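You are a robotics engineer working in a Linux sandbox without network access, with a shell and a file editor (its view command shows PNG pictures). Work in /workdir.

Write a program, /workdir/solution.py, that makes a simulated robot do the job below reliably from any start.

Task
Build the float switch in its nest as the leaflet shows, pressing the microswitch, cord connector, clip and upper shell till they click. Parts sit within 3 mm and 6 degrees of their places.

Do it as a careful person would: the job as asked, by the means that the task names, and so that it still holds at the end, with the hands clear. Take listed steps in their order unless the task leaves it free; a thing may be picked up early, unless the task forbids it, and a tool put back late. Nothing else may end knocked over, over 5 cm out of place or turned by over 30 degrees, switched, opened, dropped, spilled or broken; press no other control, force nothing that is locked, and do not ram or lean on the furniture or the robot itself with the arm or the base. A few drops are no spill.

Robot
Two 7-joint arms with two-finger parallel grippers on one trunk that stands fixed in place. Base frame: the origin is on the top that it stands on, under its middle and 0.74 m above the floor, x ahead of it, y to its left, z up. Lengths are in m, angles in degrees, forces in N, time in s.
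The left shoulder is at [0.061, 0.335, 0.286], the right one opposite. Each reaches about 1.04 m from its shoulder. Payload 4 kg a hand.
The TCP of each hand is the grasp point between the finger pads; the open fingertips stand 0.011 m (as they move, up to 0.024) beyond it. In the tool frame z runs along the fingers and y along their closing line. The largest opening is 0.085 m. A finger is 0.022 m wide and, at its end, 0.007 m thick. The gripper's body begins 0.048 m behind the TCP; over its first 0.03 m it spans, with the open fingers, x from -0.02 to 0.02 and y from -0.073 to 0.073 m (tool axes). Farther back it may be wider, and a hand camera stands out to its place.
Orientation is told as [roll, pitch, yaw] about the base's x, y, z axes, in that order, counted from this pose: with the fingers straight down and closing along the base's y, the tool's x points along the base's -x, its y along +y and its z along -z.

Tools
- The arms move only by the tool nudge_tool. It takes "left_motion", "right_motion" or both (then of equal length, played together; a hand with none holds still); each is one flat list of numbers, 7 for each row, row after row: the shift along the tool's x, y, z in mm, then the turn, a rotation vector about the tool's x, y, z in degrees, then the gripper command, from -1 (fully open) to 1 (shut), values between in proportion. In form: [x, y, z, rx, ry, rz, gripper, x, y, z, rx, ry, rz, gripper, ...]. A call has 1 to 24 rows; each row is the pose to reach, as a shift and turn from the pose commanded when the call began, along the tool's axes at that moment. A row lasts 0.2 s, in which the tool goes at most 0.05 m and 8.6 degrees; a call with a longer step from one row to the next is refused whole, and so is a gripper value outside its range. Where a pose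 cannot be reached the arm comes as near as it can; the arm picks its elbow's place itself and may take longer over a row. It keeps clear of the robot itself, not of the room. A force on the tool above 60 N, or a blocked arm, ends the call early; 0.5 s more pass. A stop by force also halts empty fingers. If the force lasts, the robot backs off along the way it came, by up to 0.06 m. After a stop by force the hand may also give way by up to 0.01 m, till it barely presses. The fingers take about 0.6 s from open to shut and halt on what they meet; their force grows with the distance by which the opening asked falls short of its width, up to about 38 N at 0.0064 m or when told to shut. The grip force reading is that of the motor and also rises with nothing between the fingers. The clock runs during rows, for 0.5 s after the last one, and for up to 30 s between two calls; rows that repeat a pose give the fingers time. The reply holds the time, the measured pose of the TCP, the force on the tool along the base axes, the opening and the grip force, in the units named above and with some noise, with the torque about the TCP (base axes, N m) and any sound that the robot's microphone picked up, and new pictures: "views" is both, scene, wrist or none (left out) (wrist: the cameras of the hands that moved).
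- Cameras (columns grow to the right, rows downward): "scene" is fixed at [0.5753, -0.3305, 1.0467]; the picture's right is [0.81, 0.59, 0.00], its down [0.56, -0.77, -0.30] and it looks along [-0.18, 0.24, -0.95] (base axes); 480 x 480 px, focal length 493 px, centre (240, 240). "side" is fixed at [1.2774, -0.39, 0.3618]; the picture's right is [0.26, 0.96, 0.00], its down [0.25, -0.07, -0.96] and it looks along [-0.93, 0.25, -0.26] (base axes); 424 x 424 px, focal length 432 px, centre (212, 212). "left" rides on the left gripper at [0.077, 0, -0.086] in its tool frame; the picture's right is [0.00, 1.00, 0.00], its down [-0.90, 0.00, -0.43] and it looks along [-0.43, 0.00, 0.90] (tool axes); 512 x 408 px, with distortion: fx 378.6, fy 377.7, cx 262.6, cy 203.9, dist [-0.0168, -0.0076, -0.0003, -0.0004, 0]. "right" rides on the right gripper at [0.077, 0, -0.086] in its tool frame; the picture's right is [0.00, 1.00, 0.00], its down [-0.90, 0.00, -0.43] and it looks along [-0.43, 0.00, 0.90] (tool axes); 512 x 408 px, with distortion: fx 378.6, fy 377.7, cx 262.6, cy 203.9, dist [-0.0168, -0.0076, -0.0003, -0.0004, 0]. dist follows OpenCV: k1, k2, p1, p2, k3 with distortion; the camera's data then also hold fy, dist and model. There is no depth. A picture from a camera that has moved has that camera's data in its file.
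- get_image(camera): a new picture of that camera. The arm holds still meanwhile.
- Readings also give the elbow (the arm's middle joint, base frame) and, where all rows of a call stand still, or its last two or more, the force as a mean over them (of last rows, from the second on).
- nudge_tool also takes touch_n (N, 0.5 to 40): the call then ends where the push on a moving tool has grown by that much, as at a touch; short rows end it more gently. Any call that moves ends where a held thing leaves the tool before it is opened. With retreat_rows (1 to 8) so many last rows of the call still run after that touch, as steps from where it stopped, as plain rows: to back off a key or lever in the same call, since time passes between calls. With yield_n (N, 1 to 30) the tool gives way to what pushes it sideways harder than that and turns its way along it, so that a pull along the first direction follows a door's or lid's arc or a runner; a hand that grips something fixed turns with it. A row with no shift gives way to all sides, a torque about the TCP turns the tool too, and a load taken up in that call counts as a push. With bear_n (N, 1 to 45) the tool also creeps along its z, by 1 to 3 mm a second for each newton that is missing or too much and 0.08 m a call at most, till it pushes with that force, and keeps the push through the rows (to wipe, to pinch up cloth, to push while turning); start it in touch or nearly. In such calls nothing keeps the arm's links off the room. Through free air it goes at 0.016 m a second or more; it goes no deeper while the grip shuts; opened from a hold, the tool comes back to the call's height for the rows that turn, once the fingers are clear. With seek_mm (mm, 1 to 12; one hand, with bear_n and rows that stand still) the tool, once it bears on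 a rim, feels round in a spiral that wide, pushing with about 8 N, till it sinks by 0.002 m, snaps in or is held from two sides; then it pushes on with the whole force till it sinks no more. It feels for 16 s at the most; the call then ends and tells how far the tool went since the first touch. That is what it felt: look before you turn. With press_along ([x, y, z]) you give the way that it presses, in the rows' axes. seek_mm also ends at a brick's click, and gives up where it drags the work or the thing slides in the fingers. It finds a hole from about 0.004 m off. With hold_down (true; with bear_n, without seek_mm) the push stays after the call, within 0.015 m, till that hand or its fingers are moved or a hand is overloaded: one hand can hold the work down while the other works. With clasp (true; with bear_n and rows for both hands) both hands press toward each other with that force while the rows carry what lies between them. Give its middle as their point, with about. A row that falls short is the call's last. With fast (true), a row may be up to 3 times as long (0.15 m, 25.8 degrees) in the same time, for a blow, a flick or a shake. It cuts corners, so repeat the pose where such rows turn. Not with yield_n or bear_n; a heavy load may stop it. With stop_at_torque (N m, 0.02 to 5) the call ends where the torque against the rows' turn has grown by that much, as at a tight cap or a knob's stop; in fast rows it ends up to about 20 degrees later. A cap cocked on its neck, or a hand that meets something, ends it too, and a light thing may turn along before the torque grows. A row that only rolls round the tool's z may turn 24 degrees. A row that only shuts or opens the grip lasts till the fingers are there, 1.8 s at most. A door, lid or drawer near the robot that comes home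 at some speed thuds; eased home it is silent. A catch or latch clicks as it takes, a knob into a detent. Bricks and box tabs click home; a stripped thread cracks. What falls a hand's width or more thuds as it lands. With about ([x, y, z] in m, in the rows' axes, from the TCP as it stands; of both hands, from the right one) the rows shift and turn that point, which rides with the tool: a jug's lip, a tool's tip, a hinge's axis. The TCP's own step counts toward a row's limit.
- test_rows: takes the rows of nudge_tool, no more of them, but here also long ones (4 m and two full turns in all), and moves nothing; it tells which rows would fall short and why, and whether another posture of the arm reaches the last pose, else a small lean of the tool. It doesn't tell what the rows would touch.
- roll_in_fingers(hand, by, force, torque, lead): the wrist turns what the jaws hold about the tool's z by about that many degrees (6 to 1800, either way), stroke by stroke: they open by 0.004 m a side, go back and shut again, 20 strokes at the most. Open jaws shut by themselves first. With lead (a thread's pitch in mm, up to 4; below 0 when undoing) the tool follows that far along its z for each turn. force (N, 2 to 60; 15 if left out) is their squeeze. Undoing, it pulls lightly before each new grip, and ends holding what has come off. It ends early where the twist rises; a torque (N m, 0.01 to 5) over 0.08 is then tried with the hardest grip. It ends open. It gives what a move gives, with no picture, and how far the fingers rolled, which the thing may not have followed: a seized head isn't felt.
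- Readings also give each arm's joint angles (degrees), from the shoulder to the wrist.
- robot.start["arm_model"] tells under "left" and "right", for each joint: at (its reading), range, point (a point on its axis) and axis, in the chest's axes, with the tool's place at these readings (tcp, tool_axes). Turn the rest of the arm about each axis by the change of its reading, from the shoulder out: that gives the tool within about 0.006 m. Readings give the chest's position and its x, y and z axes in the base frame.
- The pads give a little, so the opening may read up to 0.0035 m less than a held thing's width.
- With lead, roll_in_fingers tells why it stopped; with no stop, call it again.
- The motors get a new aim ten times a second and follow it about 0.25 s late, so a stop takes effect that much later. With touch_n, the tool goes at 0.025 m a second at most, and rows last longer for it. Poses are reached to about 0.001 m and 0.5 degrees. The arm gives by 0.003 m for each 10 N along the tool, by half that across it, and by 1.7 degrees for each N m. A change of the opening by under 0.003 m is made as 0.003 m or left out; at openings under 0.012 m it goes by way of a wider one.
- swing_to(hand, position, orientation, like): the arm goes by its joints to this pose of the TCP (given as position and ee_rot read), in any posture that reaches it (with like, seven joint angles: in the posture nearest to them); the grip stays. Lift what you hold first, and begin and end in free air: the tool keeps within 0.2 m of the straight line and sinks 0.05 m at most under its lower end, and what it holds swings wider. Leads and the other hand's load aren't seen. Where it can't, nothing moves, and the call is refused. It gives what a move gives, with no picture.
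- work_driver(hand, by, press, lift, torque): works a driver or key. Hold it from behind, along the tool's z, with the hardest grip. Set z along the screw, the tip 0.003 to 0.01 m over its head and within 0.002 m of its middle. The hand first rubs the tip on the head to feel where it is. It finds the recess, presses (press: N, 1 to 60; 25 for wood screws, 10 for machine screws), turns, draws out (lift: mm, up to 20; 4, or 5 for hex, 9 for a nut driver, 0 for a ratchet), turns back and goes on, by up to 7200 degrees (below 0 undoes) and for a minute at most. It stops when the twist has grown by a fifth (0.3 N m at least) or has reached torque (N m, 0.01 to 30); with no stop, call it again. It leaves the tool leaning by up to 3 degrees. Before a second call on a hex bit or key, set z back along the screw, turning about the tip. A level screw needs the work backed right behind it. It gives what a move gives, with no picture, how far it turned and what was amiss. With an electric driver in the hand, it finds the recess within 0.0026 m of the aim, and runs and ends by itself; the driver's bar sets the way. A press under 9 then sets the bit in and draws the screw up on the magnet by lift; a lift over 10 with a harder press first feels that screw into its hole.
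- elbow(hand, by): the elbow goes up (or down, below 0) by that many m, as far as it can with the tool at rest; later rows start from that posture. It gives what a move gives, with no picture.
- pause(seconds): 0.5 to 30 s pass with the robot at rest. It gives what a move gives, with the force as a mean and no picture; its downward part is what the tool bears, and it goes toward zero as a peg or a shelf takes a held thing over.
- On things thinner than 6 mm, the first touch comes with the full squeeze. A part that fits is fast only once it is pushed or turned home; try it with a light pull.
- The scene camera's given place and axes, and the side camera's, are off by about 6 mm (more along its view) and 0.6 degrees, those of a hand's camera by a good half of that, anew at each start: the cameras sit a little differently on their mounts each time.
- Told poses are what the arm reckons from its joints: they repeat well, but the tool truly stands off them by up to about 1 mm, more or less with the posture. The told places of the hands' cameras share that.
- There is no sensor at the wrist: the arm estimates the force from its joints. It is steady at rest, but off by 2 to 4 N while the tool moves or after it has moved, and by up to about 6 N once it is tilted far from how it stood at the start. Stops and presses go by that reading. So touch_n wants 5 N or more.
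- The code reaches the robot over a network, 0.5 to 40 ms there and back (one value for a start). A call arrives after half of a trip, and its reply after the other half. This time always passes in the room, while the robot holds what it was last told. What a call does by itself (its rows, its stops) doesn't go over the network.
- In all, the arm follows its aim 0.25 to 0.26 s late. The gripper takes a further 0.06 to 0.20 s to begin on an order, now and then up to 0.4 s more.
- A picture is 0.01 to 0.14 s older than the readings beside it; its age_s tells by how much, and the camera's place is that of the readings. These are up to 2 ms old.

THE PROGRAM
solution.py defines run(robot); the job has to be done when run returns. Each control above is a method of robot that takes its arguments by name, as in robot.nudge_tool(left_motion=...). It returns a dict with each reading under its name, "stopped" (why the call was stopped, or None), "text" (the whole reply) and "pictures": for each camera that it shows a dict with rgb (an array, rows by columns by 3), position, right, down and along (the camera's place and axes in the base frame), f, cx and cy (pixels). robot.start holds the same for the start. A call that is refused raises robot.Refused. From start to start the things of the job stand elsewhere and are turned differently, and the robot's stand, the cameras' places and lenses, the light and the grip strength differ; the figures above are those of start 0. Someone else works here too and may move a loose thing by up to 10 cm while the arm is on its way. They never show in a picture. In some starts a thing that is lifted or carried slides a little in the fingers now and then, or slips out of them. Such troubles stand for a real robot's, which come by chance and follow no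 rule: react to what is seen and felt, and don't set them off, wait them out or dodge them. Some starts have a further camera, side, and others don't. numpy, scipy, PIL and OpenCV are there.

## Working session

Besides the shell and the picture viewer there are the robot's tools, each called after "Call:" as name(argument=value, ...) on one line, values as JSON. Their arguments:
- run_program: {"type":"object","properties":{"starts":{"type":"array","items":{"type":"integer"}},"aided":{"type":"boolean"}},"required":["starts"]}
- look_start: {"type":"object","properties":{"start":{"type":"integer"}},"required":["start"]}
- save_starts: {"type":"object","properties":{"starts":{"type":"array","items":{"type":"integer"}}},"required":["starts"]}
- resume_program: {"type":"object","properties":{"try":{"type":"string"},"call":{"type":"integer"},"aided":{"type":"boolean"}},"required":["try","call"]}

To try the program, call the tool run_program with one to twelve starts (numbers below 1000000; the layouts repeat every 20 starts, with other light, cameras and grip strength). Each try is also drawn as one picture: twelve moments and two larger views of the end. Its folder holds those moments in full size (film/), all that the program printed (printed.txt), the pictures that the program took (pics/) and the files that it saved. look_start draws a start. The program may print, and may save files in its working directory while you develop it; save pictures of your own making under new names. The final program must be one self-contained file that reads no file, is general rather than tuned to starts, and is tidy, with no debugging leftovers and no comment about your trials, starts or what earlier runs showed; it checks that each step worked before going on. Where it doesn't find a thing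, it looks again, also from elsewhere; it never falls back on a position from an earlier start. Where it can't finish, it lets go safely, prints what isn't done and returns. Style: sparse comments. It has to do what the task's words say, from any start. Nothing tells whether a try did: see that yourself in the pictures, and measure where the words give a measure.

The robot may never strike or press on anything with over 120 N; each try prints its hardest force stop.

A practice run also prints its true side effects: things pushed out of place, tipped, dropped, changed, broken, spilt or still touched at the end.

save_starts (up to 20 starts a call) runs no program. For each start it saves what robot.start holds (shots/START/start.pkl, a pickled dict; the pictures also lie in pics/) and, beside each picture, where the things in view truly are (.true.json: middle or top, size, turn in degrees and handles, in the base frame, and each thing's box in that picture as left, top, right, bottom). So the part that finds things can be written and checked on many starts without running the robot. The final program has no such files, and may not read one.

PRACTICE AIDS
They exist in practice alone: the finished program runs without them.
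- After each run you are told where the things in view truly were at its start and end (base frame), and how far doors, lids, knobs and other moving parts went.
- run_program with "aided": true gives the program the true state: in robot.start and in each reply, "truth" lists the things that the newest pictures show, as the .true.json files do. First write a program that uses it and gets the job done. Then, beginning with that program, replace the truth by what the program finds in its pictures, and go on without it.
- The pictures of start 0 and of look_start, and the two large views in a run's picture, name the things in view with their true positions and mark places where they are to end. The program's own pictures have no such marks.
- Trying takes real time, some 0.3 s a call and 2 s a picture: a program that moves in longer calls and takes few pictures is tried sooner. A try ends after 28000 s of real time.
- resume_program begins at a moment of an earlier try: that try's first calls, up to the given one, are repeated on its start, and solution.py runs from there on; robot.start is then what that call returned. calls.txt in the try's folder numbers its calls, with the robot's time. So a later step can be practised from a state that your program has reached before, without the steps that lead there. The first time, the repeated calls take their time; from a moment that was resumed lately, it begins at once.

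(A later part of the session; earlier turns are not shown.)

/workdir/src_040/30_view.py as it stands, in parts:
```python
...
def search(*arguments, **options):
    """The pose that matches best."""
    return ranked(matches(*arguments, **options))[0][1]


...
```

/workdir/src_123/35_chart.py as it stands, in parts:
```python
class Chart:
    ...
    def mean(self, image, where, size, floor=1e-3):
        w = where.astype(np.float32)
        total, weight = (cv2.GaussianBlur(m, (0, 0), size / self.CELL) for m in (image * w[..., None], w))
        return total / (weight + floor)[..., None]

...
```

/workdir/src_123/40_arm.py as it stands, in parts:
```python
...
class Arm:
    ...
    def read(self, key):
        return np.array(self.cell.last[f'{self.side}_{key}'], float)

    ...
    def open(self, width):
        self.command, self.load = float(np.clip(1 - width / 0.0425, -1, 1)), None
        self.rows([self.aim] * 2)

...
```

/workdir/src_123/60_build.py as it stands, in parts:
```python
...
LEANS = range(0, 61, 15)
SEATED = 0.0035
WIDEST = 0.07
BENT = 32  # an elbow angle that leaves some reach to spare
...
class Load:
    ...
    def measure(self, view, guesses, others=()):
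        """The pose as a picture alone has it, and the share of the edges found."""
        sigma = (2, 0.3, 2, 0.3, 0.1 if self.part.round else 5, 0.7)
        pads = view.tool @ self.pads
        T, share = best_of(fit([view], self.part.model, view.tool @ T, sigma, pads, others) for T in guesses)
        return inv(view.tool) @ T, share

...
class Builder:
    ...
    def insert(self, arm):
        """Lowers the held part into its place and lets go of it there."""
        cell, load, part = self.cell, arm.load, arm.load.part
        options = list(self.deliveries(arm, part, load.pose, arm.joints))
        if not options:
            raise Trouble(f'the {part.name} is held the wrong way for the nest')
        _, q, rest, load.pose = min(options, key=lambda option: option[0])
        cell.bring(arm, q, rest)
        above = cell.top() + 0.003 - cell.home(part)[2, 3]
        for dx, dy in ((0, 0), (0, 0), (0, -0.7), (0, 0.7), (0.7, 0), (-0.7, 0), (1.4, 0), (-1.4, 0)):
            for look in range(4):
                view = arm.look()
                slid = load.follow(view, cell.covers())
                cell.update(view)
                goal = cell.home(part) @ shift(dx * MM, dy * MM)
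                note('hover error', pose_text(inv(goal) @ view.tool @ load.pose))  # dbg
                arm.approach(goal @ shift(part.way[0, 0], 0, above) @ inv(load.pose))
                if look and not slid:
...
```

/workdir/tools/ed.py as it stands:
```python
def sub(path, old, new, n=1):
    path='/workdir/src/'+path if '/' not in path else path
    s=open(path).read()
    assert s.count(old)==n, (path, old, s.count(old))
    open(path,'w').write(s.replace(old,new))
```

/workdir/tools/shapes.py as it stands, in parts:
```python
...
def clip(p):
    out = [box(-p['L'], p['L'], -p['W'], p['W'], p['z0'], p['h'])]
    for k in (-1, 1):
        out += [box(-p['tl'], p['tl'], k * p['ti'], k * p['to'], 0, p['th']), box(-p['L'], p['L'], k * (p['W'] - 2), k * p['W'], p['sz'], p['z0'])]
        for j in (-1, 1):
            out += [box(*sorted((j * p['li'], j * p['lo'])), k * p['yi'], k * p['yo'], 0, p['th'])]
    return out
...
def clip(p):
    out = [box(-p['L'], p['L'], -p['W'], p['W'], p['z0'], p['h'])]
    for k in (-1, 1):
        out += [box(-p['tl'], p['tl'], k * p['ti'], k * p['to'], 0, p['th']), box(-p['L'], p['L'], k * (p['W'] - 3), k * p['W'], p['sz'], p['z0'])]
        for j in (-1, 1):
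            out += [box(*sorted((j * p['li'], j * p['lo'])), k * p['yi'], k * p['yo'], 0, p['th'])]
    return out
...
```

```bash
cd /workdir && for s in 183 215 228 258 261 262 247; do echo == $s; grep WIN runs/125_start$s/notes.txt | cut -c5- | cat -n | head -21 | cut -c4-150; done
```

```text
== 183
  1	left -0.5 (-0.2 0.1 2.7 | 0.1 -0.0 0.1) proud 2.7 | -18.0 3.0 -20.0 | -18.0 3.0 -21.0 | -18.0 3.0 -21.0
  2	left 0.3 (-0.1 -0.3 2.6 | -0.1 -0.2 0.1) proud 2.8 | -18.0 3.0 -21.0 | -17.0 4.0 -18.0 | -17.0 4.0 -18.0
  3	left 1.1 (-0.8 0.6 3.1 | 0.2 1.2 0.3) proud 4.2 | -17.0 4.0 -18.0 | -17.0 4.0 -19.0 | -17.0 4.0 -19.0
  4	left -0.5 (0.2 0.2 3.0 | -0.1 -0.1 0.1) proud 3.1 | -17.0 4.0 -19.0 | -18.0 3.0 -20.0 | -18.0 3.0 -20.0
  5	left 0.3 (-1.0 -0.1 2.6 | -0.1 1.3 0.3) proud 3.8 | -18.0 3.0 -20.0 | -18.0 3.0 -19.0 | -18.0 3.0 -19.0
  6	left 1.1 (-0.2 -0.5 1.9 | -0.0 0.1 -0.2) proud 2.0 | -18.0 3.0 -19.0 | -17.0 4.0 -18.0 | -17.0 4.0 -18.0
  7	left -0.5 (-0.6 -0.0 5.2 | -0.0 -3.4 0.4) proud 8.0 | -17.0 4.0 -18.0 | -18.0 3.0 -19.0 | -18.0 3.0 -19.0
  8	left 0.3 (0.5 0.0 2.6 | 0.1 0.0 0.0) proud 2.7 | -18.0 3.0 -19.0 | -18.0 3.0 -19.0 | -18.0 3.0 -19.0
  9	left 1.1 (-0.5 -0.6 2.7 | -0.0 0.0 0.1) proud 2.7 | -18.0 3.0 -19.0 | -18.0 3.0 -19.0 | -18.0 3.0 -19.0
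 10	left -0.5 (-0.5 -0.1 2.8 | -0.0 -0.1 0.0) proud 2.9 | -18.0 3.0 -19.0 | -17.0 4.0 -18.0 | -17.0 4.0 -18.0
 11	left 0.3 (-0.6 0.1 2.5 | -0.1 1.2 0.5) proud 3.6 | -17.0 4.0 -18.0 | -17.0 4.0 -18.0 | -17.0 4.0 -18.0
 12	left 1.1 (-0.9 -0.4 3.0 | -0.1 1.5 0.4) proud 4.3 | -17.0 4.0 -18.0 | -17.0 4.0 -18.0 | -17.0 4.0 -18.0
 13	left -0.5 (-0.8 0.2 2.8 | 0.3 1.3 0.5) proud 4.0 | -17.0 4.0 -18.0 | -17.0 4.0 -18.0 | -17.0 4.0 -18.0
 14	left 0.3 (-0.6 -0.1 2.8 | 0.2 1.4 0.5) proud 4.1 | -17.0 4.0 -18.0 | -17.0 4.0 -18.0 | -17.0 4.0 -18.0
 15	left 1.1 (-0.6 0.6 2.9 | -0.1 0.9 0.5) proud 3.7 | -17.0 4.0 -18.0 | -17.0 4.0 -18.0 | -17.0 4.0 -18.0
 16	left -0.5 (-0.4 0.1 2.6 | 0.0 0.2 -0.1) proud 2.8 | -17.0 4.0 -18.0 | -17.0 4.0 -18.0 | -17.0 4.0 -18.0
 17	left 0.3 (0.2 -0.1 2.8 | 0.2 -0.1 0.0) proud 3.0 | -17.0 4.0 -18.0 | -17.0 4.0 -18.0 | -17.0 4.0 -18.0
 18	left 1.1 (-0.5 0.1 2.4 | -0.0 1.1 0.8) proud 3.3 | -17.0 4.0 -18.0 | -17.0 4.0 -18.0 | -17.0 4.0 -17.0
 19	left -0.5 (-0.5 -0.4 3.0 | -0.2 -0.0 0.0) proud 3.1 | -17.0 4.0 -17.0 | -17.0 4.0 -17.0 | -17.0 4.0 -17.0
 20	left 0.3 (0.2 -0.1 2.8 | 0.0 -0.1 -0.1) proud 2.9 | -17.0 4.0 -17.0 | -17.0 4.0 -17.0 | -17.0 4.0 -17.0
 21	left 1.1 (0.0 0.3 2.2 | 0.0 -0.1 -0.2) proud 2.3 | -17.0 4.0 -17.0 | -18.0 3.0 -17.0 | -18.0 3.0 -17.0
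== 215
  1	left -0.5 (-0.1 0.0 2.2 | -0.1 0.2 -0.1) proud 2.5 | -17.7 3.5 -20.5 | -17.7 4.2 -20.5 | -17.7 4.2 -20.5
  2	left 0.3 (0.2 -0.0 2.6 | -0.1 0.2 -0.0) proud 2.8 | -17.7 4.2 -20.5 | -17.7 4.2 -20.5 | -17.7 4.2 -20.5
  3	left 1.1 (-0.1 0.0 2.5 | -0.1 0.2 -0.1) proud 2.7 | -17.7 4.2 -20.5 | -17.0 5.7 -19.8 | -17.0 4.9 -20.5
  4	left -0.5 (-0.1 -0.4 2.6 | -0.1 0.2 -0.1) proud 2.8 | -17.0 4.9 -20.5 | -17.0 5.7 -20.5 | -17.0 5.7 -20.5
  5	left 0.3 (-0.3 0.0 2.3 | -0.1 0.2 -0.1) proud 2.5 | -17.0 5.7 -20.5 | -17.0 5.7 -20.5 | -17.0 5.7 -20.5
  6	left 1.1 (0.1 -0.1 2.4 | -0.1 0.2 -0.1) proud 2.6 | -17.0 5.7 -20.5 | -17.0 5.7 -20.5 | -17.0 5.7 -20.5
  7	left -0.5 (-0.3 -0.0 2.5 | -0.1 0.2 -0.1) proud 2.7 | -17.0 5.7 -20.5 | -17.0 4.2 -19.8 | -17.0 4.2 -19.8
  8	left 0.3 (-0.2 -0.1 2.5 | -0.1 0.2 -0.1) proud 2.7 | -17.0 4.2 -19.8 | -17.0 4.2 -19.8 | -17.0 4.2 -19.8
  9	left 1.1 (0.5 0.1 2.6 | -0.1 0.2 -0.0) proud 2.8 | -17.0 4.2 -19.8 | -17.0 4.2 -19.8 | -17.0 4.2 -19.8
 10	left -0.5 (-0.1 0.1 2.3 | -0.1 0.2 -0.1) proud 2.5 | -17.0 4.2 -19.8 | -17.0 -2.1 -24.7 | -17.0 -2.1 -24.7
 11	left 0.3 (-0.2 0.0 2.7 | -0.1 0.2 -0.1) proud 2.9 | -17.0 -2.1 -24.7 | -16.3 -2.1 -24.7 | -16.3 -2.1 -24.7
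 12	left 1.1 (-0.1 -0.3 2.2 | -0.1 0.2 -0.1) proud 2.4 | -16.3 -2.1 -24.7 | -17.0 -2.1 -25.5 | -17.0 -2.1 -25.5
 13	left -0.5 (-0.1 -0.1 3.0 | -0.1 0.3 -0.1) proud 3.3 | -17.0 -2.1 -25.5 | -17.0 -2.1 -25.5 | -17.0 -2.1 -25.5
 14	left 0.3 (0.5 -0.1 3.6 | -0.2 -0.3 0.1) proud 3.9 | -17.0 -2.1 -25.5 | -17.0 -2.1 -25.5 | -17.0 -2.1 -25.5
 15	left 1.1 (0.3 -0.6 2.9 | 0.0 -0.3 0.2) proud 3.2 | -17.0 -2.1 -25.5 | -17.0 -2.8 -25.5 | -17.7 -2.8 -24.7
 16	left -0.5 (-0.5 0.1 3.1 | -0.1 -0.1 0.1) proud 3.2 | -17.7 -2.8 -24.7 | -17.7 -2.8 -24.8 | -17.7 -2.8 -24.8
 17	left 0.3 (0.5 -0.0 3.2 | -0.1 -0.1 0.1) proud 3.3 | -17.7 -2.8 -24.8 | -17.0 -2.1 -25.5 | -17.0 -2.1 -25.5
 18	left 1.1 (0.9 -0.2 3.3 | 0.0 0.0 0.1) proud 3.3 | -17.0 -2.1 -25.5 | -17.0 -2.1 -25.5 | -17.0 -2.8 -25.5
 19	left -0.5 (-0.2 -0.1 3.2 | -0.1 -0.1 -0.0) proud 3.3 | -17.0 -2.8 -25.5 | -17.0 -2.8 -25.5 | -17.0 -2.8 -25.5
 20	left 0.3 (-0.3 -0.1 3.1 | 0.0 -0.2 0.1) proud 3.2 | -17.0 -2.8 -25.5 | -16.3 -2.8 -26.2 | -17.0 -2.8 -26.2
 21	left 1.1 (0.1 0.2 3.3 | 0.1 -0.2 0.0) proud 3.5 | -17.0 -2.8 -26.2 | -17.0 -2.8 -26.9 | -17.0 -2.1 -26.2
== 228
  1	right -0.5 (-0.5 0.4 2.4 | -0.1 -0.0 0.1) proud 2.5 | -18.0 3.0 -21.0 | -18.0 3.0 -21.0 | -18.0 3.0 -21.0
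  2	right 0.3 (0.2 0.2 2.6 | -0.1 -0.0 0.1) proud 2.6 | -18.0 3.0 -21.0 | -17.0 3.0 -22.0 | -17.0 3.0 -22.0
  3	right 1.1 (-0.0 -0.2 2.1 | -0.1 -0.0 0.1) proud 2.2 | -17.0 3.0 -22.0 | -16.0 4.0 -21.0 | -16.0 4.0 -21.0
  4	right -0.5 (0.0 0.3 2.5 | -0.1 -0.0 0.1) proud 2.6 | -16.0 4.0 -21.0 | -16.0 4.0 -21.0 | -16.0 4.0 -21.0
  5	right 0.3 (0.4 0.5 2.3 | -0.1 -0.0 0.1) proud 2.3 | -16.0 4.0 -21.0 | -16.0 4.0 -21.0 | -16.0 4.0 -21.0
  6	right 1.1 (0.0 0.5 2.7 | -0.1 -0.0 0.1) proud 2.8 | -16.0 4.0 -21.0 | -17.0 4.0 -21.0 | -17.0 4.0 -21.0
  7	right -0.5 (-0.5 0.1 2.5 | -0.1 -0.0 0.1) proud 2.6 | -17.0 4.0 -21.0 | -18.0 3.0 -21.0 | -18.0 3.0 -21.0
  8	right 0.3 (0.5 -0.6 3.1 | -0.2 1.1 0.8) proud 4.1 | -18.0 3.0 -21.0 | -17.0 4.0 -19.0 | -17.0 4.0 -13.0
  9	right 1.1 (0.4 -0.2 2.5 | 0.0 -0.1 -0.2) proud 2.6 | -17.0 4.0 -13.0 | -17.0 4.0 -13.0 | -17.0 4.0 -13.0
 10	right -0.5 (0.9 0.2 5.6 | -0.0 -4.2 0.2) proud 9.1 | -17.0 4.0 -13.0 | -17.0 4.0 -13.0 | -17.0 4.0 -13.0
 11	right 0.3 (0.2 0.1 2.5 | 0.1 -0.1 -0.2) proud 2.7 | -17.0 4.0 -13.0 | -17.0 4.0 -13.0 | -17.0 4.0 -13.0
 12	right 1.1 (0.3 -0.2 2.7 | -0.2 -0.2 0.2) proud 3.0 | -17.0 4.0 -13.0 | -17.0 5.0 -13.0 | -17.0 5.0 -13.0
 13	right -0.5 (-0.6 -0.2 3.0 | -0.1 0.3 -0.2) proud 3.3 | -17.0 5.0 -13.0 | -17.0 4.0 -27.0 | -17.0 4.0 -27.0
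 14	right 0.3 (0.0 0.4 5.6 | 0.1 -3.9 0.4) proud 8.8 | -17.0 4.0 -27.0 | -17.0 4.0 -27.0 | -17.0 4.0 -27.0
 15	right 1.1 (-0.3 0.4 2.5 | 0.2 0.0 -0.2) proud 2.6 | -17.0 4.0 -27.0 | -16.0 6.0 -11.0 | -16.0 6.0 -11.0
 16	right -0.5 (-0.4 -0.0 3.0 | 0.2 -0.1 -0.0) proud 3.2 | -16.0 6.0 -11.0 | -17.0 6.0 -14.0 | -17.0 6.0 -14.0
 17	right 0.3 (0.2 0.1 2.7 | 0.2 0.0 0.1) proud 2.8 | -17.0 6.0 -14.0 | -17.0 6.0 -13.0 | -17.0 6.0 -13.0
 18	right 1.1 (-0.1 -0.2 2.9 | -0.1 -0.2 -0.0) proud 3.1 | -17.0 6.0 -13.0 | -17.0 5.0 -14.0 | -17.0 5.0 -14.0
 19	right -0.5 (0.9 -0.3 3.2 | 0.1 1.7 -0.3) proud 4.7 | -17.0 5.0 -14.0 | -17.0 5.0 -12.0 | -17.0 4.0 -27.0
 20	right 0.3 (0.1 -0.3 2.4 | 0.0 -0.2 -0.0) proud 2.6 | -17.0 4.0 -27.0 | -17.0 4.0 -27.0 | -17.0 4.0 -27.0
 21	right 1.1 (-0.1 -0.1 3.1 | 0.1 0.0 -0.2) proud 3.1 | -17.0 4.0 -27.0 | -17.0 5.0 -25.0 | -17.0 5.0 -25.0
== 258
  1	right -0.5 (-0.0 0.7 4.3 | 0.1 -2.9 -0.3) proud 6.8 | -18.0 3.0 -21.0 | -18.0 2.0 -22.0 | -18.0 3.0 -22.0
  2	right 0.3 (-0.2 0.2 2.4 | 0.1 -0.0 0.1) proud 2.4 | -18.0 3.0 -22.0 | -18.0 3.0 -22.0 | -18.0 3.0 -22.0
  3	right 1.1 (0.4 0.3 2.9 | -0.1 0.1 -0.0) proud 3.0 | -18.0 3.0 -22.0 | -18.0 3.0 -22.0 | -18.0 3.0 -22.0
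  4	right -0.5 (-0.1 0.3 2.7 | 0.1 -0.0 -0.0) proud 2.8 | -18.0 3.0 -22.0 | -18.0 3.0 -21.0 | -18.0 3.0 -21.0
  5	right 0.3 (-0.2 0.1 2.8 | 0.0 -0.2 0.1) proud 3.0 | -18.0 3.0 -21.0 | -17.0 3.0 -21.0 | -17.0 3.0 -21.0
  6	right 1.1 (0.7 0.1 2.9 | 0.1 0.0 -0.1) proud 3.0 | -17.0 3.0 -21.0 | -18.0 2.0 -22.0 | -18.0 3.0 -21.0
  7	right -0.5 (0.7 -0.2 2.8 | 0.1 -0.2 0.2) proud 2.9 | -18.0 3.0 -21.0 | -18.0 3.0 -20.0 | -18.0 3.0 -21.0
  8	right 0.3 (0.2 0.3 2.5 | 0.1 -0.2 0.2) proud 2.6 | -18.0 3.0 -21.0 | -18.0 3.0 -21.0 | -18.0 3.0 -21.0
  9	right 1.1 (0.2 0.6 2.7 | 0.1 -0.2 -0.0) proud 2.9 | -18.0 3.0 -21.0 | -16.0 4.0 -20.0 | -17.0 4.0 -21.0
 10	right -0.5 (-0.0 -0.5 2.8 | -0.2 0.1 0.1) proud 3.0 | -17.0 4.0 -21.0 | -17.0 4.0 -21.0 | -17.0 4.0 -20.0
 11	right 0.3 (0.2 0.3 2.8 | 0.1 0.1 0.0) proud 3.0 | -17.0 4.0 -20.0 | -17.0 4.0 -21.0 | -17.0 4.0 -21.0
 12	right 1.1 (0.6 -0.1 2.9 | -0.2 0.0 0.1) proud 3.1 | -17.0 4.0 -21.0 | -17.0 4.0 -21.0 | -16.0 4.0 -21.0
 13	right -0.5 (-0.6 -0.0 3.2 | 0.1 0.0 0.1) proud 3.3 | -16.0 4.0 -21.0 | -18.0 3.0 -21.0 | -18.0 3.0 -21.0
 14	right 0.3 (0.2 0.2 2.7 | 0.2 -0.1 -0.0) proud 2.8 | -18.0 3.0 -21.0 | -17.0 3.0 -21.0 | -17.0 3.0 -21.0
 15	right 1.1 (-0.1 0.3 2.7 | 0.1 -0.2 -0.0) proud 2.9 | -17.0 3.0 -21.0 | -17.0 4.0 -21.0 | -17.0 4.0 -21.0
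 16	right -0.5 (-0.5 0.1 3.1 | -0.1 -0.1 0.2) proud 3.2 | -17.0 4.0 -21.0 | -17.0 3.0 -21.0 | -17.0 3.0 -21.0
 17	right 0.3 (0.5 0.1 2.4 | 0.0 -0.1 0.1) proud 2.5 | -17.0 3.0 -21.0 | -17.0 4.0 -21.0 | -17.0 3.0 -21.0
 18	right 1.1 (0.0 0.4 2.7 | 0.1 -0.3 0.2) proud 3.0 | -17.0 3.0 -21.0 | -16.0 4.0 -20.0 | -17.0 4.0 -21.0
 19	right -0.5 (0.2 -0.6 2.9 | 0.0 0.1 -0.1) proud 3.0 | -17.0 4.0 -21.0 | -18.0 3.0 -21.0 | -18.0 3.0 -21.0
 20	right 0.3 (0.3 0.2 2.6 | -0.1 -0.1 -0.1) proud 2.7 | -18.0 3.0 -21.0 | -17.0 4.0 -20.0 | -17.0 3.0 -21.0
 21	right 1.1 (0.6 -0.1 2.6 | -0.1 -0.2 -0.1) proud 2.8 | -17.0 3.0 -21.0 | -17.0 4.0 -17.0 | -17.0 4.0 -17.0
== 261
  1	right -0.5 (0.2 0.1 5.8 | -0.1 -3.5 -0.5) proud 8.7 | -18.0 3.0 -21.0 | -17.0 4.0 -21.0 | -17.0 4.0 -21.0
  2	right 0.3 (0.2 -0.2 2.6 | 0.1 -0.2 0.2) proud 2.8 | -17.0 4.0 -21.0 | -17.0 3.0 -21.0 | -17.0 3.0 -21.0
  3	right 1.1 (0.7 -0.4 2.7 | -0.1 -0.3 -0.2) proud 3.0 | -17.0 3.0 -21.0 | -17.0 4.0 -21.0 | -17.0 4.0 -21.0
  4	right -0.5 (0.1 0.2 5.0 | 0.0 -3.7 0.3) proud 8.1 | -17.0 4.0 -21.0 | -17.0 4.0 -21.0 | -17.0 4.0 -21.0
  5	right 0.3 (0.3 -0.2 3.0 | 0.3 -0.1 0.1) proud 3.2 | -17.0 4.0 -21.0 | -17.0 4.0 -21.0 | -17.0 4.0 -21.0
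  6	right 1.1 (-0.4 0.6 2.2 | 0.3 0.7 0.4) proud 3.0 | -17.0 4.0 -21.0 | -16.0 5.0 -20.0 | -16.0 4.0 -20.0
  7	right -0.5 (-0.5 -0.1 3.0 | -0.2 0.2 -0.1) proud 3.2 | -16.0 4.0 -20.0 | -16.0 5.0 -20.0 | -16.0 4.0 -20.0
  8	right 0.3 (-0.6 0.3 2.9 | 0.1 1.2 0.5) proud 4.0 | -16.0 4.0 -20.0 | -16.0 4.0 -20.0 | -16.0 4.0 -20.0
  9	right 1.1 (0.0 0.3 2.9 | 0.3 -0.1 -0.1) proud 3.2 | -16.0 4.0 -20.0 | -17.0 5.0 -20.0 | -17.0 5.0 -20.0
 10	right -0.5 (-0.0 0.1 2.9 | -0.0 0.2 0.1) proud 3.0 | -17.0 5.0 -20.0 | -17.0 5.0 -20.0 | -17.0 5.0 -20.0
 11	right 0.3 (-0.1 -0.2 3.0 | 0.4 1.2 0.4) proud 4.2 | -17.0 5.0 -20.0 | -17.0 5.0 -20.0 | -17.0 5.0 -20.0
 12	right 1.1 (0.8 -0.1 4.7 | -0.2 -0.4 0.1) proud 5.1 | -17.0 5.0 -20.0 | -16.0 5.0 -20.0 | -17.0 5.0 -20.0
 13	right -0.5 (-0.1 0.1 2.8 | -0.1 -0.1 -0.2) proud 2.9 | -17.0 5.0 -20.0 | -18.0 1.0 -20.0 | -18.0 1.0 -20.0
 14	right 0.3 (-0.3 0.4 2.6 | 0.1 2.2 0.4) proud 4.5 | -18.0 1.0 -20.0 | -17.0 3.0 -17.0 | -18.0 3.0 -18.0
 15	right 1.1 (-0.1 0.2 2.8 | 0.1 -0.0 0.0) proud 2.9 | -18.0 3.0 -18.0 | -17.0 4.0 -18.0 | -17.0 4.0 -18.0
 16	right -0.5 (0.2 -0.1 2.6 | 0.2 -0.0 0.0) proud 2.7 | -17.0 4.0 -18.0 | -17.0 4.0 -18.0 | -17.0 4.0 -18.0
 17	right 0.3 (0.0 -0.2 2.5 | -0.1 -0.1 -0.1) proud 2.7 | -17.0 4.0 -18.0 | -17.0 4.0 -18.0 | -17.0 4.0 -18.0
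 18	right 1.1 (0.0 -0.0 2.2 | 0.1 -0.0 0.2) proud 2.2 | -17.0 4.0 -18.0 | -17.0 4.0 -18.0 | -17.0 4.0 -18.0
 19	right -0.5 (-0.2 -0.2 2.2 | -0.1 0.2 -0.1) proud 2.4 | -17.0 4.0 -18.0 | -18.0 0.0 -17.0 | -17.0 1.0 -16.0
 20	right 0.3 (0.1 -0.2 2.3 | -0.1 0.2 -0.1) proud 2.5 | -17.0 1.0 -16.0 | -17.0 1.0 -16.0 | -17.0 1.0 -16.0
 21	right 1.1 (1.1 -0.0 4.6 | 0.2 -0.2 -0.0) proud 4.9 | -17.0 1.0 -16.0 | -18.0 0.0 -17.0 | -17.0 1.0 -16.0
== 262
  1	right -0.5 (-0.2 0.0 2.8 | -0.1 -0.1 -0.2) proud 2.9 | -18.0 4.0 -19.0 | -18.0 4.0 -19.0 | -18.0 4.0 -19.0
  2	right 0.3 (0.1 -0.1 2.9 | -0.1 -0.1 -0.1) proud 3.0 | -18.0 4.0 -19.0 | -17.0 3.0 -20.0 | -17.0 3.0 -20.0
  3	right 1.1 (-0.1 0.0 2.2 | -0.1 -0.2 -0.1) proud 2.4 | -17.0 3.0 -20.0 | -17.0 3.0 -20.0 | -17.0 4.0 -18.0
  4	right -0.5 (1.0 0.3 2.7 | -0.1 0.4 -0.4) proud 3.1 | -17.0 4.0 -18.0 | -17.0 5.0 -12.0 | -17.0 4.0 -27.0
  5	right 0.3 (0.2 0.2 2.8 | -0.1 0.1 -0.0) proud 2.9 | -17.0 4.0 -27.0 | -17.0 4.0 -27.0 | -17.0 4.0 -27.0
  6	right 1.1 (0.2 -0.0 2.3 | -0.1 -0.2 -0.1) proud 2.5 | -17.0 4.0 -27.0 | -17.0 4.0 -25.0 | -17.0 4.0 -25.0
  7	right -0.5 (-0.1 0.0 2.9 | 0.0 0.1 0.2) proud 3.0 | -17.0 4.0 -25.0 | -17.0 4.0 -25.0 | -17.0 4.0 -25.0
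  8	right 0.3 (0.4 -0.3 3.0 | -0.1 -0.1 -0.2) proud 3.1 | -17.0 4.0 -25.0 | -17.0 4.0 -25.0 | -17.0 4.0 -25.0
  9	right 1.1 (-0.4 -0.1 2.4 | -0.2 0.0 -0.2) proud 2.5 | -17.0 4.0 -25.0 | -17.0 4.0 -25.0 | -17.0 4.0 -25.0
 10	right -0.5 (-0.1 0.2 2.5 | 0.0 0.0 0.2) proud 2.5 | -17.0 4.0 -25.0 | -17.0 4.0 -25.0 | -17.0 4.0 -25.0
 11	right 0.3 (0.3 0.3 3.0 | -0.0 0.2 0.2) proud 3.2 | -17.0 4.0 -25.0 | -17.0 4.0 -25.0 | -17.0 4.0 -25.0
 12	right 1.1 (0.3 0.1 2.7 | -0.1 0.0 -0.2) proud 2.7 | -17.0 4.0 -25.0 | -17.0 2.0 -24.0 | -17.0 2.0 -24.0
 13	right -0.5 (-0.1 -0.6 3.2 | 0.2 0.0 -0.2) proud 3.3 | -17.0 2.0 -24.0 | -17.0 2.0 -24.0 | -17.0 2.0 -25.0
 14	right 0.3 (1.1 0.7 6.2 | 0.0 -3.8 0.4) proud 9.4 | -17.0 2.0 -25.0 | -17.0 2.0 -24.0 | -17.0 2.0 -24.0
 15	right 1.1 (-0.1 -0.2 2.8 | 0.1 0.0 -0.1) proud 2.9 | -17.0 2.0 -24.0 | -17.0 2.0 -24.0 | -17.0 2.0 -24.0
 16	right -0.5 (-0.1 0.3 2.6 | 0.1 0.1 -0.1) proud 2.8 | -17.0 2.0 -24.0 | -17.0 2.0 -24.0 | -18.0 2.0 -24.0
 17	right 0.3 (0.3 0.1 2.6 | -0.0 0.0 -0.1) proud 2.7 | -18.0 2.0 -24.0 | -17.0 2.0 -24.0 | -17.0 2.0 -24.0
 18	right 1.1 (0.6 -0.4 3.0 | -0.0 0.1 -0.2) proud 3.1 | -17.0 2.0 -24.0 | -17.0 3.0 -23.0 | -17.0 3.0 -23.0
 19	right -0.5 (0.6 -0.1 2.5 | -0.0 0.1 -0.1) proud 2.6 | -17.0 3.0 -23.0 | -17.0 3.0 -23.0 | -17.0 3.0 -23.0
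 20	right 0.3 (0.1 -0.1 2.5 | 0.3 -0.2 -0.1) proud 2.8 | -17.0 3.0 -23.0 | -17.0 3.0 -23.0 | -17.0 3.0 -23.0
 21	right 1.1 (0.4 -0.0 2.8 | 0.1 0.0 -0.2) proud 2.8 | -17.0 3.0 -23.0 | -17.0 3.0 -23.0 | -17.0 3.0 -23.0
== 247
  1	left -0.5 (0.1 0.3 5.9 | -0.0 -4.0 -0.1) proud 9.3 | -18.0 3.0 -22.0 | -18.0 3.0 -21.0 | -18.0 3.0 -21.0
  2	left 0.3 (-0.1 0.4 5.7 | -0.2 -3.6 0.5) proud 8.8 | -18.0 3.0 -21.0 | -18.0 3.0 -21.0 | -18.0 3.0 -21.0
  3	left 1.1 (1.8 -0.5 8.4 | -0.2 -4.1 -0.2) proud 11.9 | -18.0 3.0 -21.0 | -17.0 4.0 -20.0 | -17.0 4.0 -20.0
  4	left -0.5 (-0.0 0.1 4.0 | 0.0 -0.3 -0.0) proud 4.2 | -17.0 4.0 -20.0 | -17.0 3.0 -21.0 | -17.0 3.0 -21.0
  5	left 0.3 (0.6 0.2 5.0 | 0.1 -4.5 0.0) proud 8.8 | -17.0 3.0 -21.0 | -17.0 3.0 -21.0 | -17.0 3.0 -21.0
  6	left 1.1 (0.5 -0.2 3.0 | 0.0 0.1 -0.1) proud 3.1 | -17.0 3.0 -21.0 | -17.0 3.0 -21.0 | -17.0 3.0 -21.0
  7	left -0.5 (-0.4 -0.2 2.5 | 0.2 0.1 0.1) proud 2.7 | -17.0 3.0 -21.0 | -17.0 3.0 -21.0 | -16.0 4.0 -20.0
  8	left 0.3 (0.7 0.3 5.0 | -0.0 -4.0 -0.1) proud 8.3 | -16.0 4.0 -20.0 | -17.0 3.0 -21.0 | -17.0 3.0 -21.0
  9	left 1.1 (-0.6 -0.2 3.0 | -0.0 1.2 -0.3) proud 4.1 | -17.0 3.0 -21.0 | -16.0 4.0 -20.0 | -16.0 4.0 -20.0
 10	left -0.5 (-1.0 0.6 2.8 | -0.1 0.8 -0.2) proud 3.5 | -16.0 4.0 -20.0 | -17.0 3.0 -21.0 | -17.0 3.0 -21.0
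 11	left 0.3 (-0.8 0.3 2.6 | 0.1 1.3 -0.1) proud 3.7 | -17.0 3.0 -21.0 | -17.0 3.0 -21.0 | -17.0 3.0 -21.0
 12	left 1.1 (-0.6 -0.2 2.8 | -0.1 0.9 -0.2) proud 3.6 | -17.0 3.0 -21.0 | -17.0 3.0 -21.0 | -17.0 3.0 -21.0
 13	left -0.5 (-0.2 0.4 3.3 | -0.1 -2.5 -0.1) proud 5.4 | -17.0 3.0 -21.0 | -18.0 3.0 -21.0 | -18.0 3.0 -21.0
 14	left 0.3 (0.0 0.4 3.0 | -0.1 -0.7 -0.1) proud 3.6 | -18.0 3.0 -21.0 | -17.0 3.0 -21.0 | -17.0 3.0 -21.0
 15	left 1.1 (-0.2 -0.4 2.8 | -0.1 -1.5 -0.0) proud 4.1 | -17.0 3.0 -21.0 | -17.0 3.0 -21.0 | -17.0 3.0 -21.0
 16	left -0.5 (-0.4 0.5 3.0 | 0.2 -1.8 -0.1) proud 4.7 | -17.0 3.0 -21.0 | -17.0 3.0 -21.0 | -17.0 3.0 -21.0
 17	left 0.3 (-0.4 -0.4 3.0 | -0.0 -0.7 -0.0) proud 3.6 | -17.0 3.0 -21.0 | -17.0 3.0 -21.0 | -17.0 3.0 -21.0
 18	left 1.1 (0.7 0.4 2.6 | -0.1 -1.6 0.1) proud 4.0 | -17.0 3.0 -21.0 | -18.0 3.0 -22.0 | -17.0 3.0 -21.0
 19	left -0.5 (-0.2 -0.0 3.1 | 0.0 -1.3 -0.3) proud 4.2 | -17.0 3.0 -21.0 | -18.0 3.0 -21.0 | -18.0 3.0 -21.0
 20	left 0.3 (0.2 -0.1 2.7 | 0.1 -1.4 -0.0) proud 3.9 | -18.0 3.0 -21.0 | -18.0 2.0 -22.0 | -18.0 2.0 -22.0
 21	left 1.1 (1.2 0.1 4.6 | -0.2 -6.3 0.1) proud 9.9 | -18.0 2.0 -22.0 | -18.0 2.0 -22.0 | -17.0 3.0 -21.0
```

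```bash
cd /workdir && cat > tools/upstat2.py <<'E'
import glob,re,sys,numpy as np
from scipy.stats import norm
from scipy.optimize import minimize
np.set_printoptions(precision=2,suppress=True,linewidth=170)
rows=[]
def sh(l):
    m=re.search(r'lower shell \((\S+) (\S+) \S+ \| \S+ \S+ (\S+)\) (\S+)',l); return np.array([float(x) for x in m.groups()])
for d in sorted(glob.glob('/workdir/runs/*/notes.txt')):
    n=int(d.split('/')[-2][:3])
    if n<87 or n==124 or 107<=n<=119: continue
    L=open(d).read().splitlines()
    k=[i for i,l in enumerate(L) if l.startswith('===== upper shell')]
    if not k: continue
    pre=np.array([s for s in (sh(l) for l in L[:k[0]] if 'lower shell (' in l) if s[3]>0.42])
    if not len(pre): continue
    cur=pre[-1]
    for l in L[k[0]:]:
        if 'lower shell (' in l and sh(l)[3]>0.42: cur=sh(l)
        if l.startswith(('down','WIN')):
            p=float(l.split('proud')[1].split('|')[0]); v=[float(x) for x in re.search(r'\((.*?)\)',l).group(1).replace('|','').split()]
            if n==125: cur=cur*0
            rows.append((d[14:26],p,v,cur,pre[-1],pre[-3:].mean(0),pre.mean(0))); break
front=lambda s:s[1]+np.radians(s[2])*50
last=np.array([r[4] for r in rows]); print(len(rows),'last mean',last.mean(0),'sd',last.std(0),'min',last.min(0),'max',last.max(0))
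l3=np.array([r[5] for r in rows]); print('last3 mean',l3.mean(0),'sd',l3.std(0)); al=np.array([r[6] for r in rows]); print('all',al.mean(0),al.std(0))
ok=np.array([r[1]<6.5 for r in rows]); print('ok',ok.mean())
for name,est in (('used',lambda r:r[3]),('nest',lambda r:np.zeros(3)),('last',lambda r:r[4]),('last3',lambda r:r[5]),('mean',lambda r:r[6])):
  for arm in (0,1):
    d=np.array([front(r[3])-front(est(r))+arm*r[2][1] for r in rows])
    def nll(p):
        w,s,b=p; P=np.clip(norm.cdf((w-d+b)/s)-norm.cdf((-w-d+b)/s),1e-3,1-1e-3); return -(np.log(P[ok]).sum()+np.log(1-P[~ok]).sum())
    r=min((minimize(nll,[0.7,0.5,b],method='Nelder-Mead') for b in (-0.3,0.3)),key=lambda r:r.fun)
    print(name,arm,'sd d %.2f'%d.std(),'nll %.1f'%r.fun,r.x,'mean d ok %.2f fail %.2f'%(d[ok].mean(),d[~ok].mean()))
xs=np.array([r[3][0] for r in rows])
for a,b in ((-2,-1.05),(-1.05,-0.75),(-0.75,-0.45),(-0.45,1)): m=(xs>a)&(xs<=b); print(a,b,m.sum(),ok[m].mean().round(2))
E
python3 tools/upstat2.py
```

```text
90 last mean [-0.13  0.08  0.03  0.65] sd [0.32 0.2  0.31 0.09] min [-1.   -0.5  -0.7   0.47] max [0.6  0.5  0.8  0.81]
last3 mean [-0.15  0.05  0.05  0.67] sd [0.31 0.2  0.31 0.09]
all [-0.12  0.03  0.05  0.7 ] [0.22 0.17 0.21 0.07]
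ok 0.7111111111111111
used 0 sd d 0.00 nll 54.1 [ 0.67  0.54 -0.31] mean d ok 0.00 fail 0.00
used 1 sd d 0.30 nll 54.1 [34.98  8.73 30.24] mean d ok 0.13 fail 0.12
nest 0 sd d 0.37 nll 52.0 [ 0.83  0.65 -0.21] mean d ok -0.05 fail 0.09
nest 1 sd d 0.44 nll 51.6 [0.81 0.61 0.02] mean d ok 0.09 fail 0.21
last 0 sd d 0.16 nll 52.5 [ 0.65  0.46 -0.46] mean d ok -0.12 fail -0.06
last 1 sd d 0.33 nll 53.9 [ 15.47   3.7  -13.38] mean d ok 0.01 fail 0.06
last3 0 sd d 0.17 nll 52.6 [ 0.59  0.41 -0.4 ] mean d ok -0.12 fail -0.06
last3 1 sd d 0.33 nll 53.9 [ 2.06  1.81 -0.58] mean d ok 0.01 fail 0.06
mean 0 sd d 0.20 nll 53.1 [ 4.21  0.95 -3.74] mean d ok -0.09 fail -0.03
mean 1 sd d 0.32 nll 53.7 [ 1.05  0.92 -0.12] mean d ok 0.04 fail 0.09
-2 -1.05 17 0.65
-1.05 -0.75 30 0.63
-0.75 -0.45 15 0.8
-0.45 1 28 0.79
```

```bash
cd /workdir && cat > tools/upstat3.py <<'E'
import glob,re,sys,numpy as np
np.set_printoptions(precision=2,suppress=True,linewidth=170)
rows=[]
def pose(l): return np.array([float(x) for x in re.search(r'\((.*?)\)',l).group(1).replace('|','').split()])
for d in sorted(glob.glob('/workdir/runs/*/notes.txt')):
    n=int(d.split('/')[-2][:3])
    if n<87 or n==124 or 107<=n<=119: continue
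    L=open(d).read().splitlines()
    k=[i for i,l in enumerate(L) if l.startswith('===== upper shell')]
    if not k: continue
    tr=[];slid=0;dy=0;yaws=[]
    for l in L[k[0]:]:
        if l.startswith('track'): tr.append(pose(l))
        if l.startswith('gripped'): g=pose(l); slid=0; dy=0; yaws=[]
        if l.startswith('in hand'): last=pose(l); yaws.append(last[5]+dy)
        if l.startswith('SLID'):
            s=pose(l); slid+=1; dy+=s[5]
        if l.startswith('hover error'): keep=(slid,dy,np.mean(yaws))
        if l.startswith(('down','WIN')):
            p=float(l.split('proud')[1].split('|')[0]); t=tr[-1]; a=np.radians(t[5])
            lat=(g-t)[:2]@[-np.sin(a),np.cos(a)]; dyaw=(g[5]-t[5]+180)%360-180
            rows.append((p,lat-24*np.radians(dyaw),lat+50*np.radians(dyaw),dyaw,tr[-1][5]-tr[-2][5],*keep)); break
R=np.array(rows); ok=R[:,0]<6.5
print(len(R),'rear, front, dyaw, track diff, slid, slid yaw, later yaw'); print('sd',R[:,1:].std(0)); print('mean',R[:,1:].mean(0))
print('rms ok',np.sqrt((R[ok,1:]**2).mean(0)),'\nrms fail',np.sqrt((R[~ok,1:]**2).mean(0)))
print('mean ok',R[ok,1:].mean(0),'\nmean fail',R[~ok,1:].mean(0))
print(np.corrcoef(R[:,1:].T))
E
python3 tools/upstat3.py
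```

```text
90 rear, front, dyaw, track diff, slid, slid yaw, later yaw
sd [0.27 0.28 0.21 0.08 0.62 0.31 0.27]
mean [-0.03 -0.02  0.01  0.    0.3  -0.01 -0.11]
rms ok [0.29 0.28 0.21 0.08 0.59 0.15 0.22] 
rms fail [0.24 0.3  0.22 0.08 0.9  0.53 0.42]
mean ok [-0.05 -0.03  0.02  0.    0.22  0.01 -0.09] 
mean fail [ 0.02  0.01 -0.01  0.01  0.5  -0.07 -0.15]
[[ 1.    0.53 -0.45  0.11  0.01  0.01  0.01]
 [ 0.53  1.    0.51 -0.04  0.11 -0.01 -0.22]
 [-0.45  0.51  1.   -0.16  0.1  -0.01 -0.24]
 [ 0.11 -0.04 -0.16  1.    0.02 -0.01 -0.04]
 [ 0.01  0.11  0.1   0.02  1.   -0.12  0.06]
 [ 0.01 -0.01 -0.01 -0.01 -0.12  1.    0.79]
 [ 0.01 -0.22 -0.24 -0.04  0.06  0.79  1.  ]]
```

```bash
cd /workdir && cat >> tools/upstat3.py <<'E'
s=R[:,5]>0
print('slid',s.sum(),ok[s].mean(),'not',ok[~s].mean())
for r in R[s]: print(r[[0,5,6,7]],end=' ')
print()
for a,b in ((0,.1),(.1,.2),(.2,.3),(.3,9)):
    m=(~s)&(np.abs(R[:,7])>=a)&(np.abs(R[:,7])<b); print('later yaw',a,b,m.sum(),ok[m].mean().round(2))
for a,b in ((0,.1),(.1,.2),(.2,.35),(.35,9)):
    m=(~s)&(np.abs(R[:,2])>=a)&(np.abs(R[:,2])<b); print('front',a,b,m.sum(),ok[m].mean().round(2))
E
python3 tools/upstat3.py | tail -22; for r in 123_start258 123_start261 123_start262 125_start247 125_start258 125_start261; do echo $r; awk '/===== upper shell/{f=1} f' runs/$r/notes.txt | grep -v "nest moved" | sed -n 5,13p | cut -c1-130; done
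```

```text
mean [-0.03 -0.02  0.01  0.    0.3  -0.01 -0.11]
rms ok [0.29 0.28 0.21 0.08 0.59 0.15 0.22] 
rms fail [0.24 0.3  0.22 0.08 0.9  0.53 0.42]
mean ok [-0.05 -0.03  0.02  0.    0.22  0.01 -0.09] 
mean fail [ 0.02  0.01 -0.01  0.01  0.5  -0.07 -0.15]
[[ 1.    0.53 -0.45  0.11  0.01  0.01  0.01]
 [ 0.53  1.    0.51 -0.04  0.11 -0.01 -0.22]
 [-0.45  0.51  1.   -0.16  0.1  -0.01 -0.24]
 [ 0.11 -0.04 -0.16  1.    0.02 -0.01 -0.04]
 [ 0.01  0.11  0.1   0.02  1.   -0.12  0.06]
 [ 0.01 -0.01 -0.01 -0.01 -0.12  1.    0.79]
 [ 0.01 -0.22 -0.24 -0.04  0.06  0.79  1.  ]]
slid 19 0.5263157894736842 not 0.7605633802816901
[ 7.57  2.   -0.4  -0.3 ] [1.62 1.   0.5  0.42] [6.29 1.   0.   0.  ] [ 1.96  1.   -0.4  -0.3 ] [9.64 1.   1.   0.8 ] [1.72 1.   0.6  0.52] [ 8.3   1.   -0.2  -0.37] [ 1.56  2.   -0.1  -0.1 ] [ 7.8   1.   -0.6  -0.37] [4.79 2.   0.6  0.53] [9.23 2.   0.9  0.57] [ 7.96  2.   -1.9  -1.23] [ 8.17  2.   -0.9  -0.65] [ 4.6   1.   -0.3  -0.07] [2.11 2.   0.2  0.05] [ 2.02  1.   -0.3  -0.23] [ 8.31  1.   -0.3  -0.43] [ 1.72  2.    0.1  -0.02] [9.36 1.   0.6  0.4 ] 
later yaw 0 0.1 21 0.76
later yaw 0.1 0.2 15 0.8
later yaw 0.2 0.3 24 0.75
later yaw 0.3 9 11 0.73
front 0 0.1 20 0.7
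front 0.1 0.2 16 0.81
front 0.2 0.35 20 0.85
front 0.35 9 15 0.67
123_start258
track (315.5 -426.1 0.5 | -0.0 -0.0 10.8) 0.917
gripped (315.5 -426.0 0.6 | -0.0 -0.2 11.0) 0.868 width 0.057 in hand (0.2 0.2 0.1 | -0.0 -0.2 0.5)
in hand (0.3 -0.2 -0.6 | 0.0 -0.3 -0.2) kept 0.804 free 0.92 px 1.065 0.057
in hand (1.2 0.2 -0.9 | 0.0 1.5 0.6) kept 0.32 free 0.834 px 3.563 0.057
SLID (1.2 0.2 -0.9 | 0.0 1.5 0.6) kept 0.32 free 0.834 px 3.563 
hover error (1.3 0.0 55.0 | 0.0 1.5 0.6)
in hand (-0.5 0.1 0.0 | 0.0 0.3 0.2) kept 0.722 free 0.86 px 0.934 0.057
hover error (-1.8 -0.4 25.7 | 0.2 0.1 -0.0)
   [nudge_tool t=345.3] stopped in row 6 (right hand): the force on the tool changed by as much as was asked; the commanded pose n
123_start261
track (398.5 -246.9 0.4 | 0.0 0.0 167.1) 0.909
gripped (398.4 -246.7 0.6 | -0.2 -0.2 167.5) 0.835 width 0.057 in hand (0.1 0.1 -0.0 | -0.1 -0.1 0.1)
in hand (0.2 -0.1 -0.1 | -0.1 -0.4 -0.0) kept 0.889 free 0.908 px 0.305 0.057
in hand (0.4 -0.4 0.0 | 0.1 -1.0 -0.7) kept 0.591 free 0.782 px 1.156 0.057
hover error (0.4 0.5 56.5 | -0.2 0.0 -0.0)
in hand (-0.3 -0.2 0.0 | 0.0 -0.3 -0.4) kept 0.653 free 0.81 px 1.039 0.057
hover error (-1.8 -0.3 25.3 | -0.2 0.0 -0.0)
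   [nudge_tool t=362.5] stopped in row 5 (right hand): the force on the tool changed by as much as was asked; the commanded pose n
in hand (0.3 -0.2 1.5 | 0.1 -4.2 -0.5) kept 0.537 free 0.871 px 1.871 0.057
123_start262
track (701.6 -53.7 0.5 | -0.0 0.0 20.7) 0.915
gripped (701.7 -53.3 0.7 | -0.0 -0.2 20.7) 0.931 width 0.057 in hand (0.1 0.0 0.3 | 0.1 -0.4 -0.0)
in hand (0.2 -0.1 -0.4 | -0.0 -0.0 -0.2) kept 0.886 free 0.945 px 0.666 0.057
in hand (0.2 -0.2 -0.3 | 0.0 -0.3 -0.4) kept 0.823 free 0.903 px 0.749 0.057
hover error (-0.5 0.5 56.5 | -0.2 0.0 0.2)
in hand (-0.1 -0.1 -0.2 | -0.0 0.1 -0.2) kept 0.826 free 0.88 px 0.524 0.057
hover error (-1.5 0.4 25.1 | -0.2 0.1 0.2)
   [nudge_tool t=356.9] stopped in row 5 (right hand): the force on the tool changed by as much as was asked; the commanded pose n
in hand (0.5 -0.0 1.4 | 0.0 -4.0 -0.1) kept 0.609 free 0.941 px 1.713 0.057
125_start247
track (434.8 -84.7 -0.1 | 0.0 -0.0 -114.2) 0.863
gripped (434.5 -84.8 -0.1 | 0.1 0.1 -114.0) 0.841 width 0.057 in hand (0.3 0.0 -0.3 | 0.1 0.2 0.1)
in hand (0.5 -0.0 -0.0 | 0.0 -1.0 0.0) kept 0.799 free 0.858 px 0.517 0.057
in hand (0.9 -0.2 0.1 | -0.0 -2.2 -0.3) kept 0.584 free 0.756 px 1.002 0.057
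in hand (0.0 -0.0 0.1 | 0.0 -1.5 -0.0) kept 0.61 free 0.789 px 1.326 0.057
in hand (0.4 0.0 1.2 | 0.0 -3.7 0.0) kept 0.522 free 0.865 px 1.432 0.057
SLID (0.4 0.0 1.2 | 0.0 -3.7 0.0) kept 0.522 free 0.865 px 1.432 TRUE c(-1.2 0.9 29.5) yaw 0 tilt 3 z [0.02, 0.055]
WIN left -0.5 (0.1 0.3 5.9 | -0.0 -4.0 -0.1) proud 9.3 | -18.0 3.0 -22.0 | -18.0 3.0 -21.0 | -18.0 3.0 -21.0
in hand (1.0 -0.2 0.1 | -0.1 -2.0 -0.3) kept 0.527 free 0.739 px 1.263 0.057
125_start258
track (315.6 -426.1 0.1 | -0.0 -0.0 10.7) 0.927
gripped (315.6 -425.6 0.4 | -0.1 -0.4 10.7) 0.85 width 0.057 in hand (-0.3 -0.1 -0.1 | -0.2 -0.4 -0.2)
in hand (0.3 -0.1 -0.8 | 0.0 -0.1 -0.2) kept 0.768 free 0.916 px 1.193 0.057
in hand (0.5 -0.2 -0.3 | 0.0 -1.1 -0.5) kept 0.684 free 0.835 px 0.931 0.057
in hand (-0.1 -0.1 -0.2 | 0.0 -0.6 -0.3) kept 0.71 free 0.841 px 0.898 0.057
in hand (0.4 -0.1 1.0 | 0.1 -3.1 -0.3) kept 0.638 free 0.896 px 1.287 0.057
SLID (0.4 -0.1 1.0 | 0.1 -3.1 -0.3) kept 0.638 free 0.896 px 1.287 TRUE c(-0.6 0.3 28.4) yaw 0 tilt 3 z [0.019, 0.053]
WIN right -0.5 (-0.0 0.7 4.3 | 0.1 -2.9 -0.3) proud 6.8 | -18.0 3.0 -21.0 | -18.0 2.0 -22.0 | -18.0 3.0 -22.0
in hand (0.6 -0.1 0.0 | -0.0 -1.4 -0.3) kept 0.724 free 0.828 px 0.702 0.057
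125_start261
track (398.5 -247.0 0.5 | 0.0 0.0 167.2) 0.91
gripped (398.4 -246.8 0.7 | -0.2 -0.2 167.4) 0.816 width 0.057 in hand (0.4 0.0 0.3 | -0.1 -0.2 -0.0)
in hand (0.2 -0.1 -0.2 | -0.1 -0.4 -0.0) kept 0.881 free 0.918 px 0.347 0.057
in hand (0.4 -0.3 -0.0 | 0.0 -1.1 -0.7) kept 0.604 free 0.778 px 1.067 0.057
in hand (-0.3 -0.2 -0.0 | 0.1 -0.5 -0.4) kept 0.621 free 0.818 px 1.215 0.057
in hand (0.1 -0.2 1.1 | 0.1 -3.3 -0.4) kept 0.548 free 0.895 px 1.542 0.057
SLID (0.1 -0.2 1.1 | 0.1 -3.3 -0.4) kept 0.548 free 0.895 px 1.542 TRUE c(-0.4 0.2 28.4) yaw -0 tilt 3 z [0.02, 0.055]
WIN right -0.5 (0.2 0.1 5.8 | -0.1 -3.5 -0.5) proud 8.7 | -18.0 3.0 -21.0 | -17.0 4.0 -21.0 | -17.0 4.0 -21.0
in hand (0.7 -0.1 0.1 | 0.0 -1.2 -0.3) kept 0.618 free 0.786 px 1.192 0.057
```

```bash
cd /workdir && cat > /tmp/e.py <<'E'
exec(open('tools/ed.py').read())
sub('60_build.py','''        sigma = (2, 0.3, 2, 0.3, 0.1 if self.part.round else 5, 0.7)''','''        sigma = (2, 0.3, 2, 0.3, 0.1 if self.part.round else 5, 0.1)''')
sub('60_build.py','''        for dx, dy in ((0, 0), (0, 0), (0, -0.7), (0, 0.7), (0.7, 0), (-0.7, 0), (1.4, 0), (-1.4, 0)):''','''        for dx, dy in OFFSETS:''')
sub('60_build.py','''SEATED = 0.0035
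''','''OFFSETS = ((0, 0), (0, 0), (0, -0.6), (0, 0.6), (0.7, 0), (-0.7, 0), (0, -1.1), (0, 1.1), (1.4, 0), (-1.4, 0))
SEATED = 0.0035
''')
E
python3 /tmp/e.py; python3 tools/build.py
```

```text
2094 lines
```

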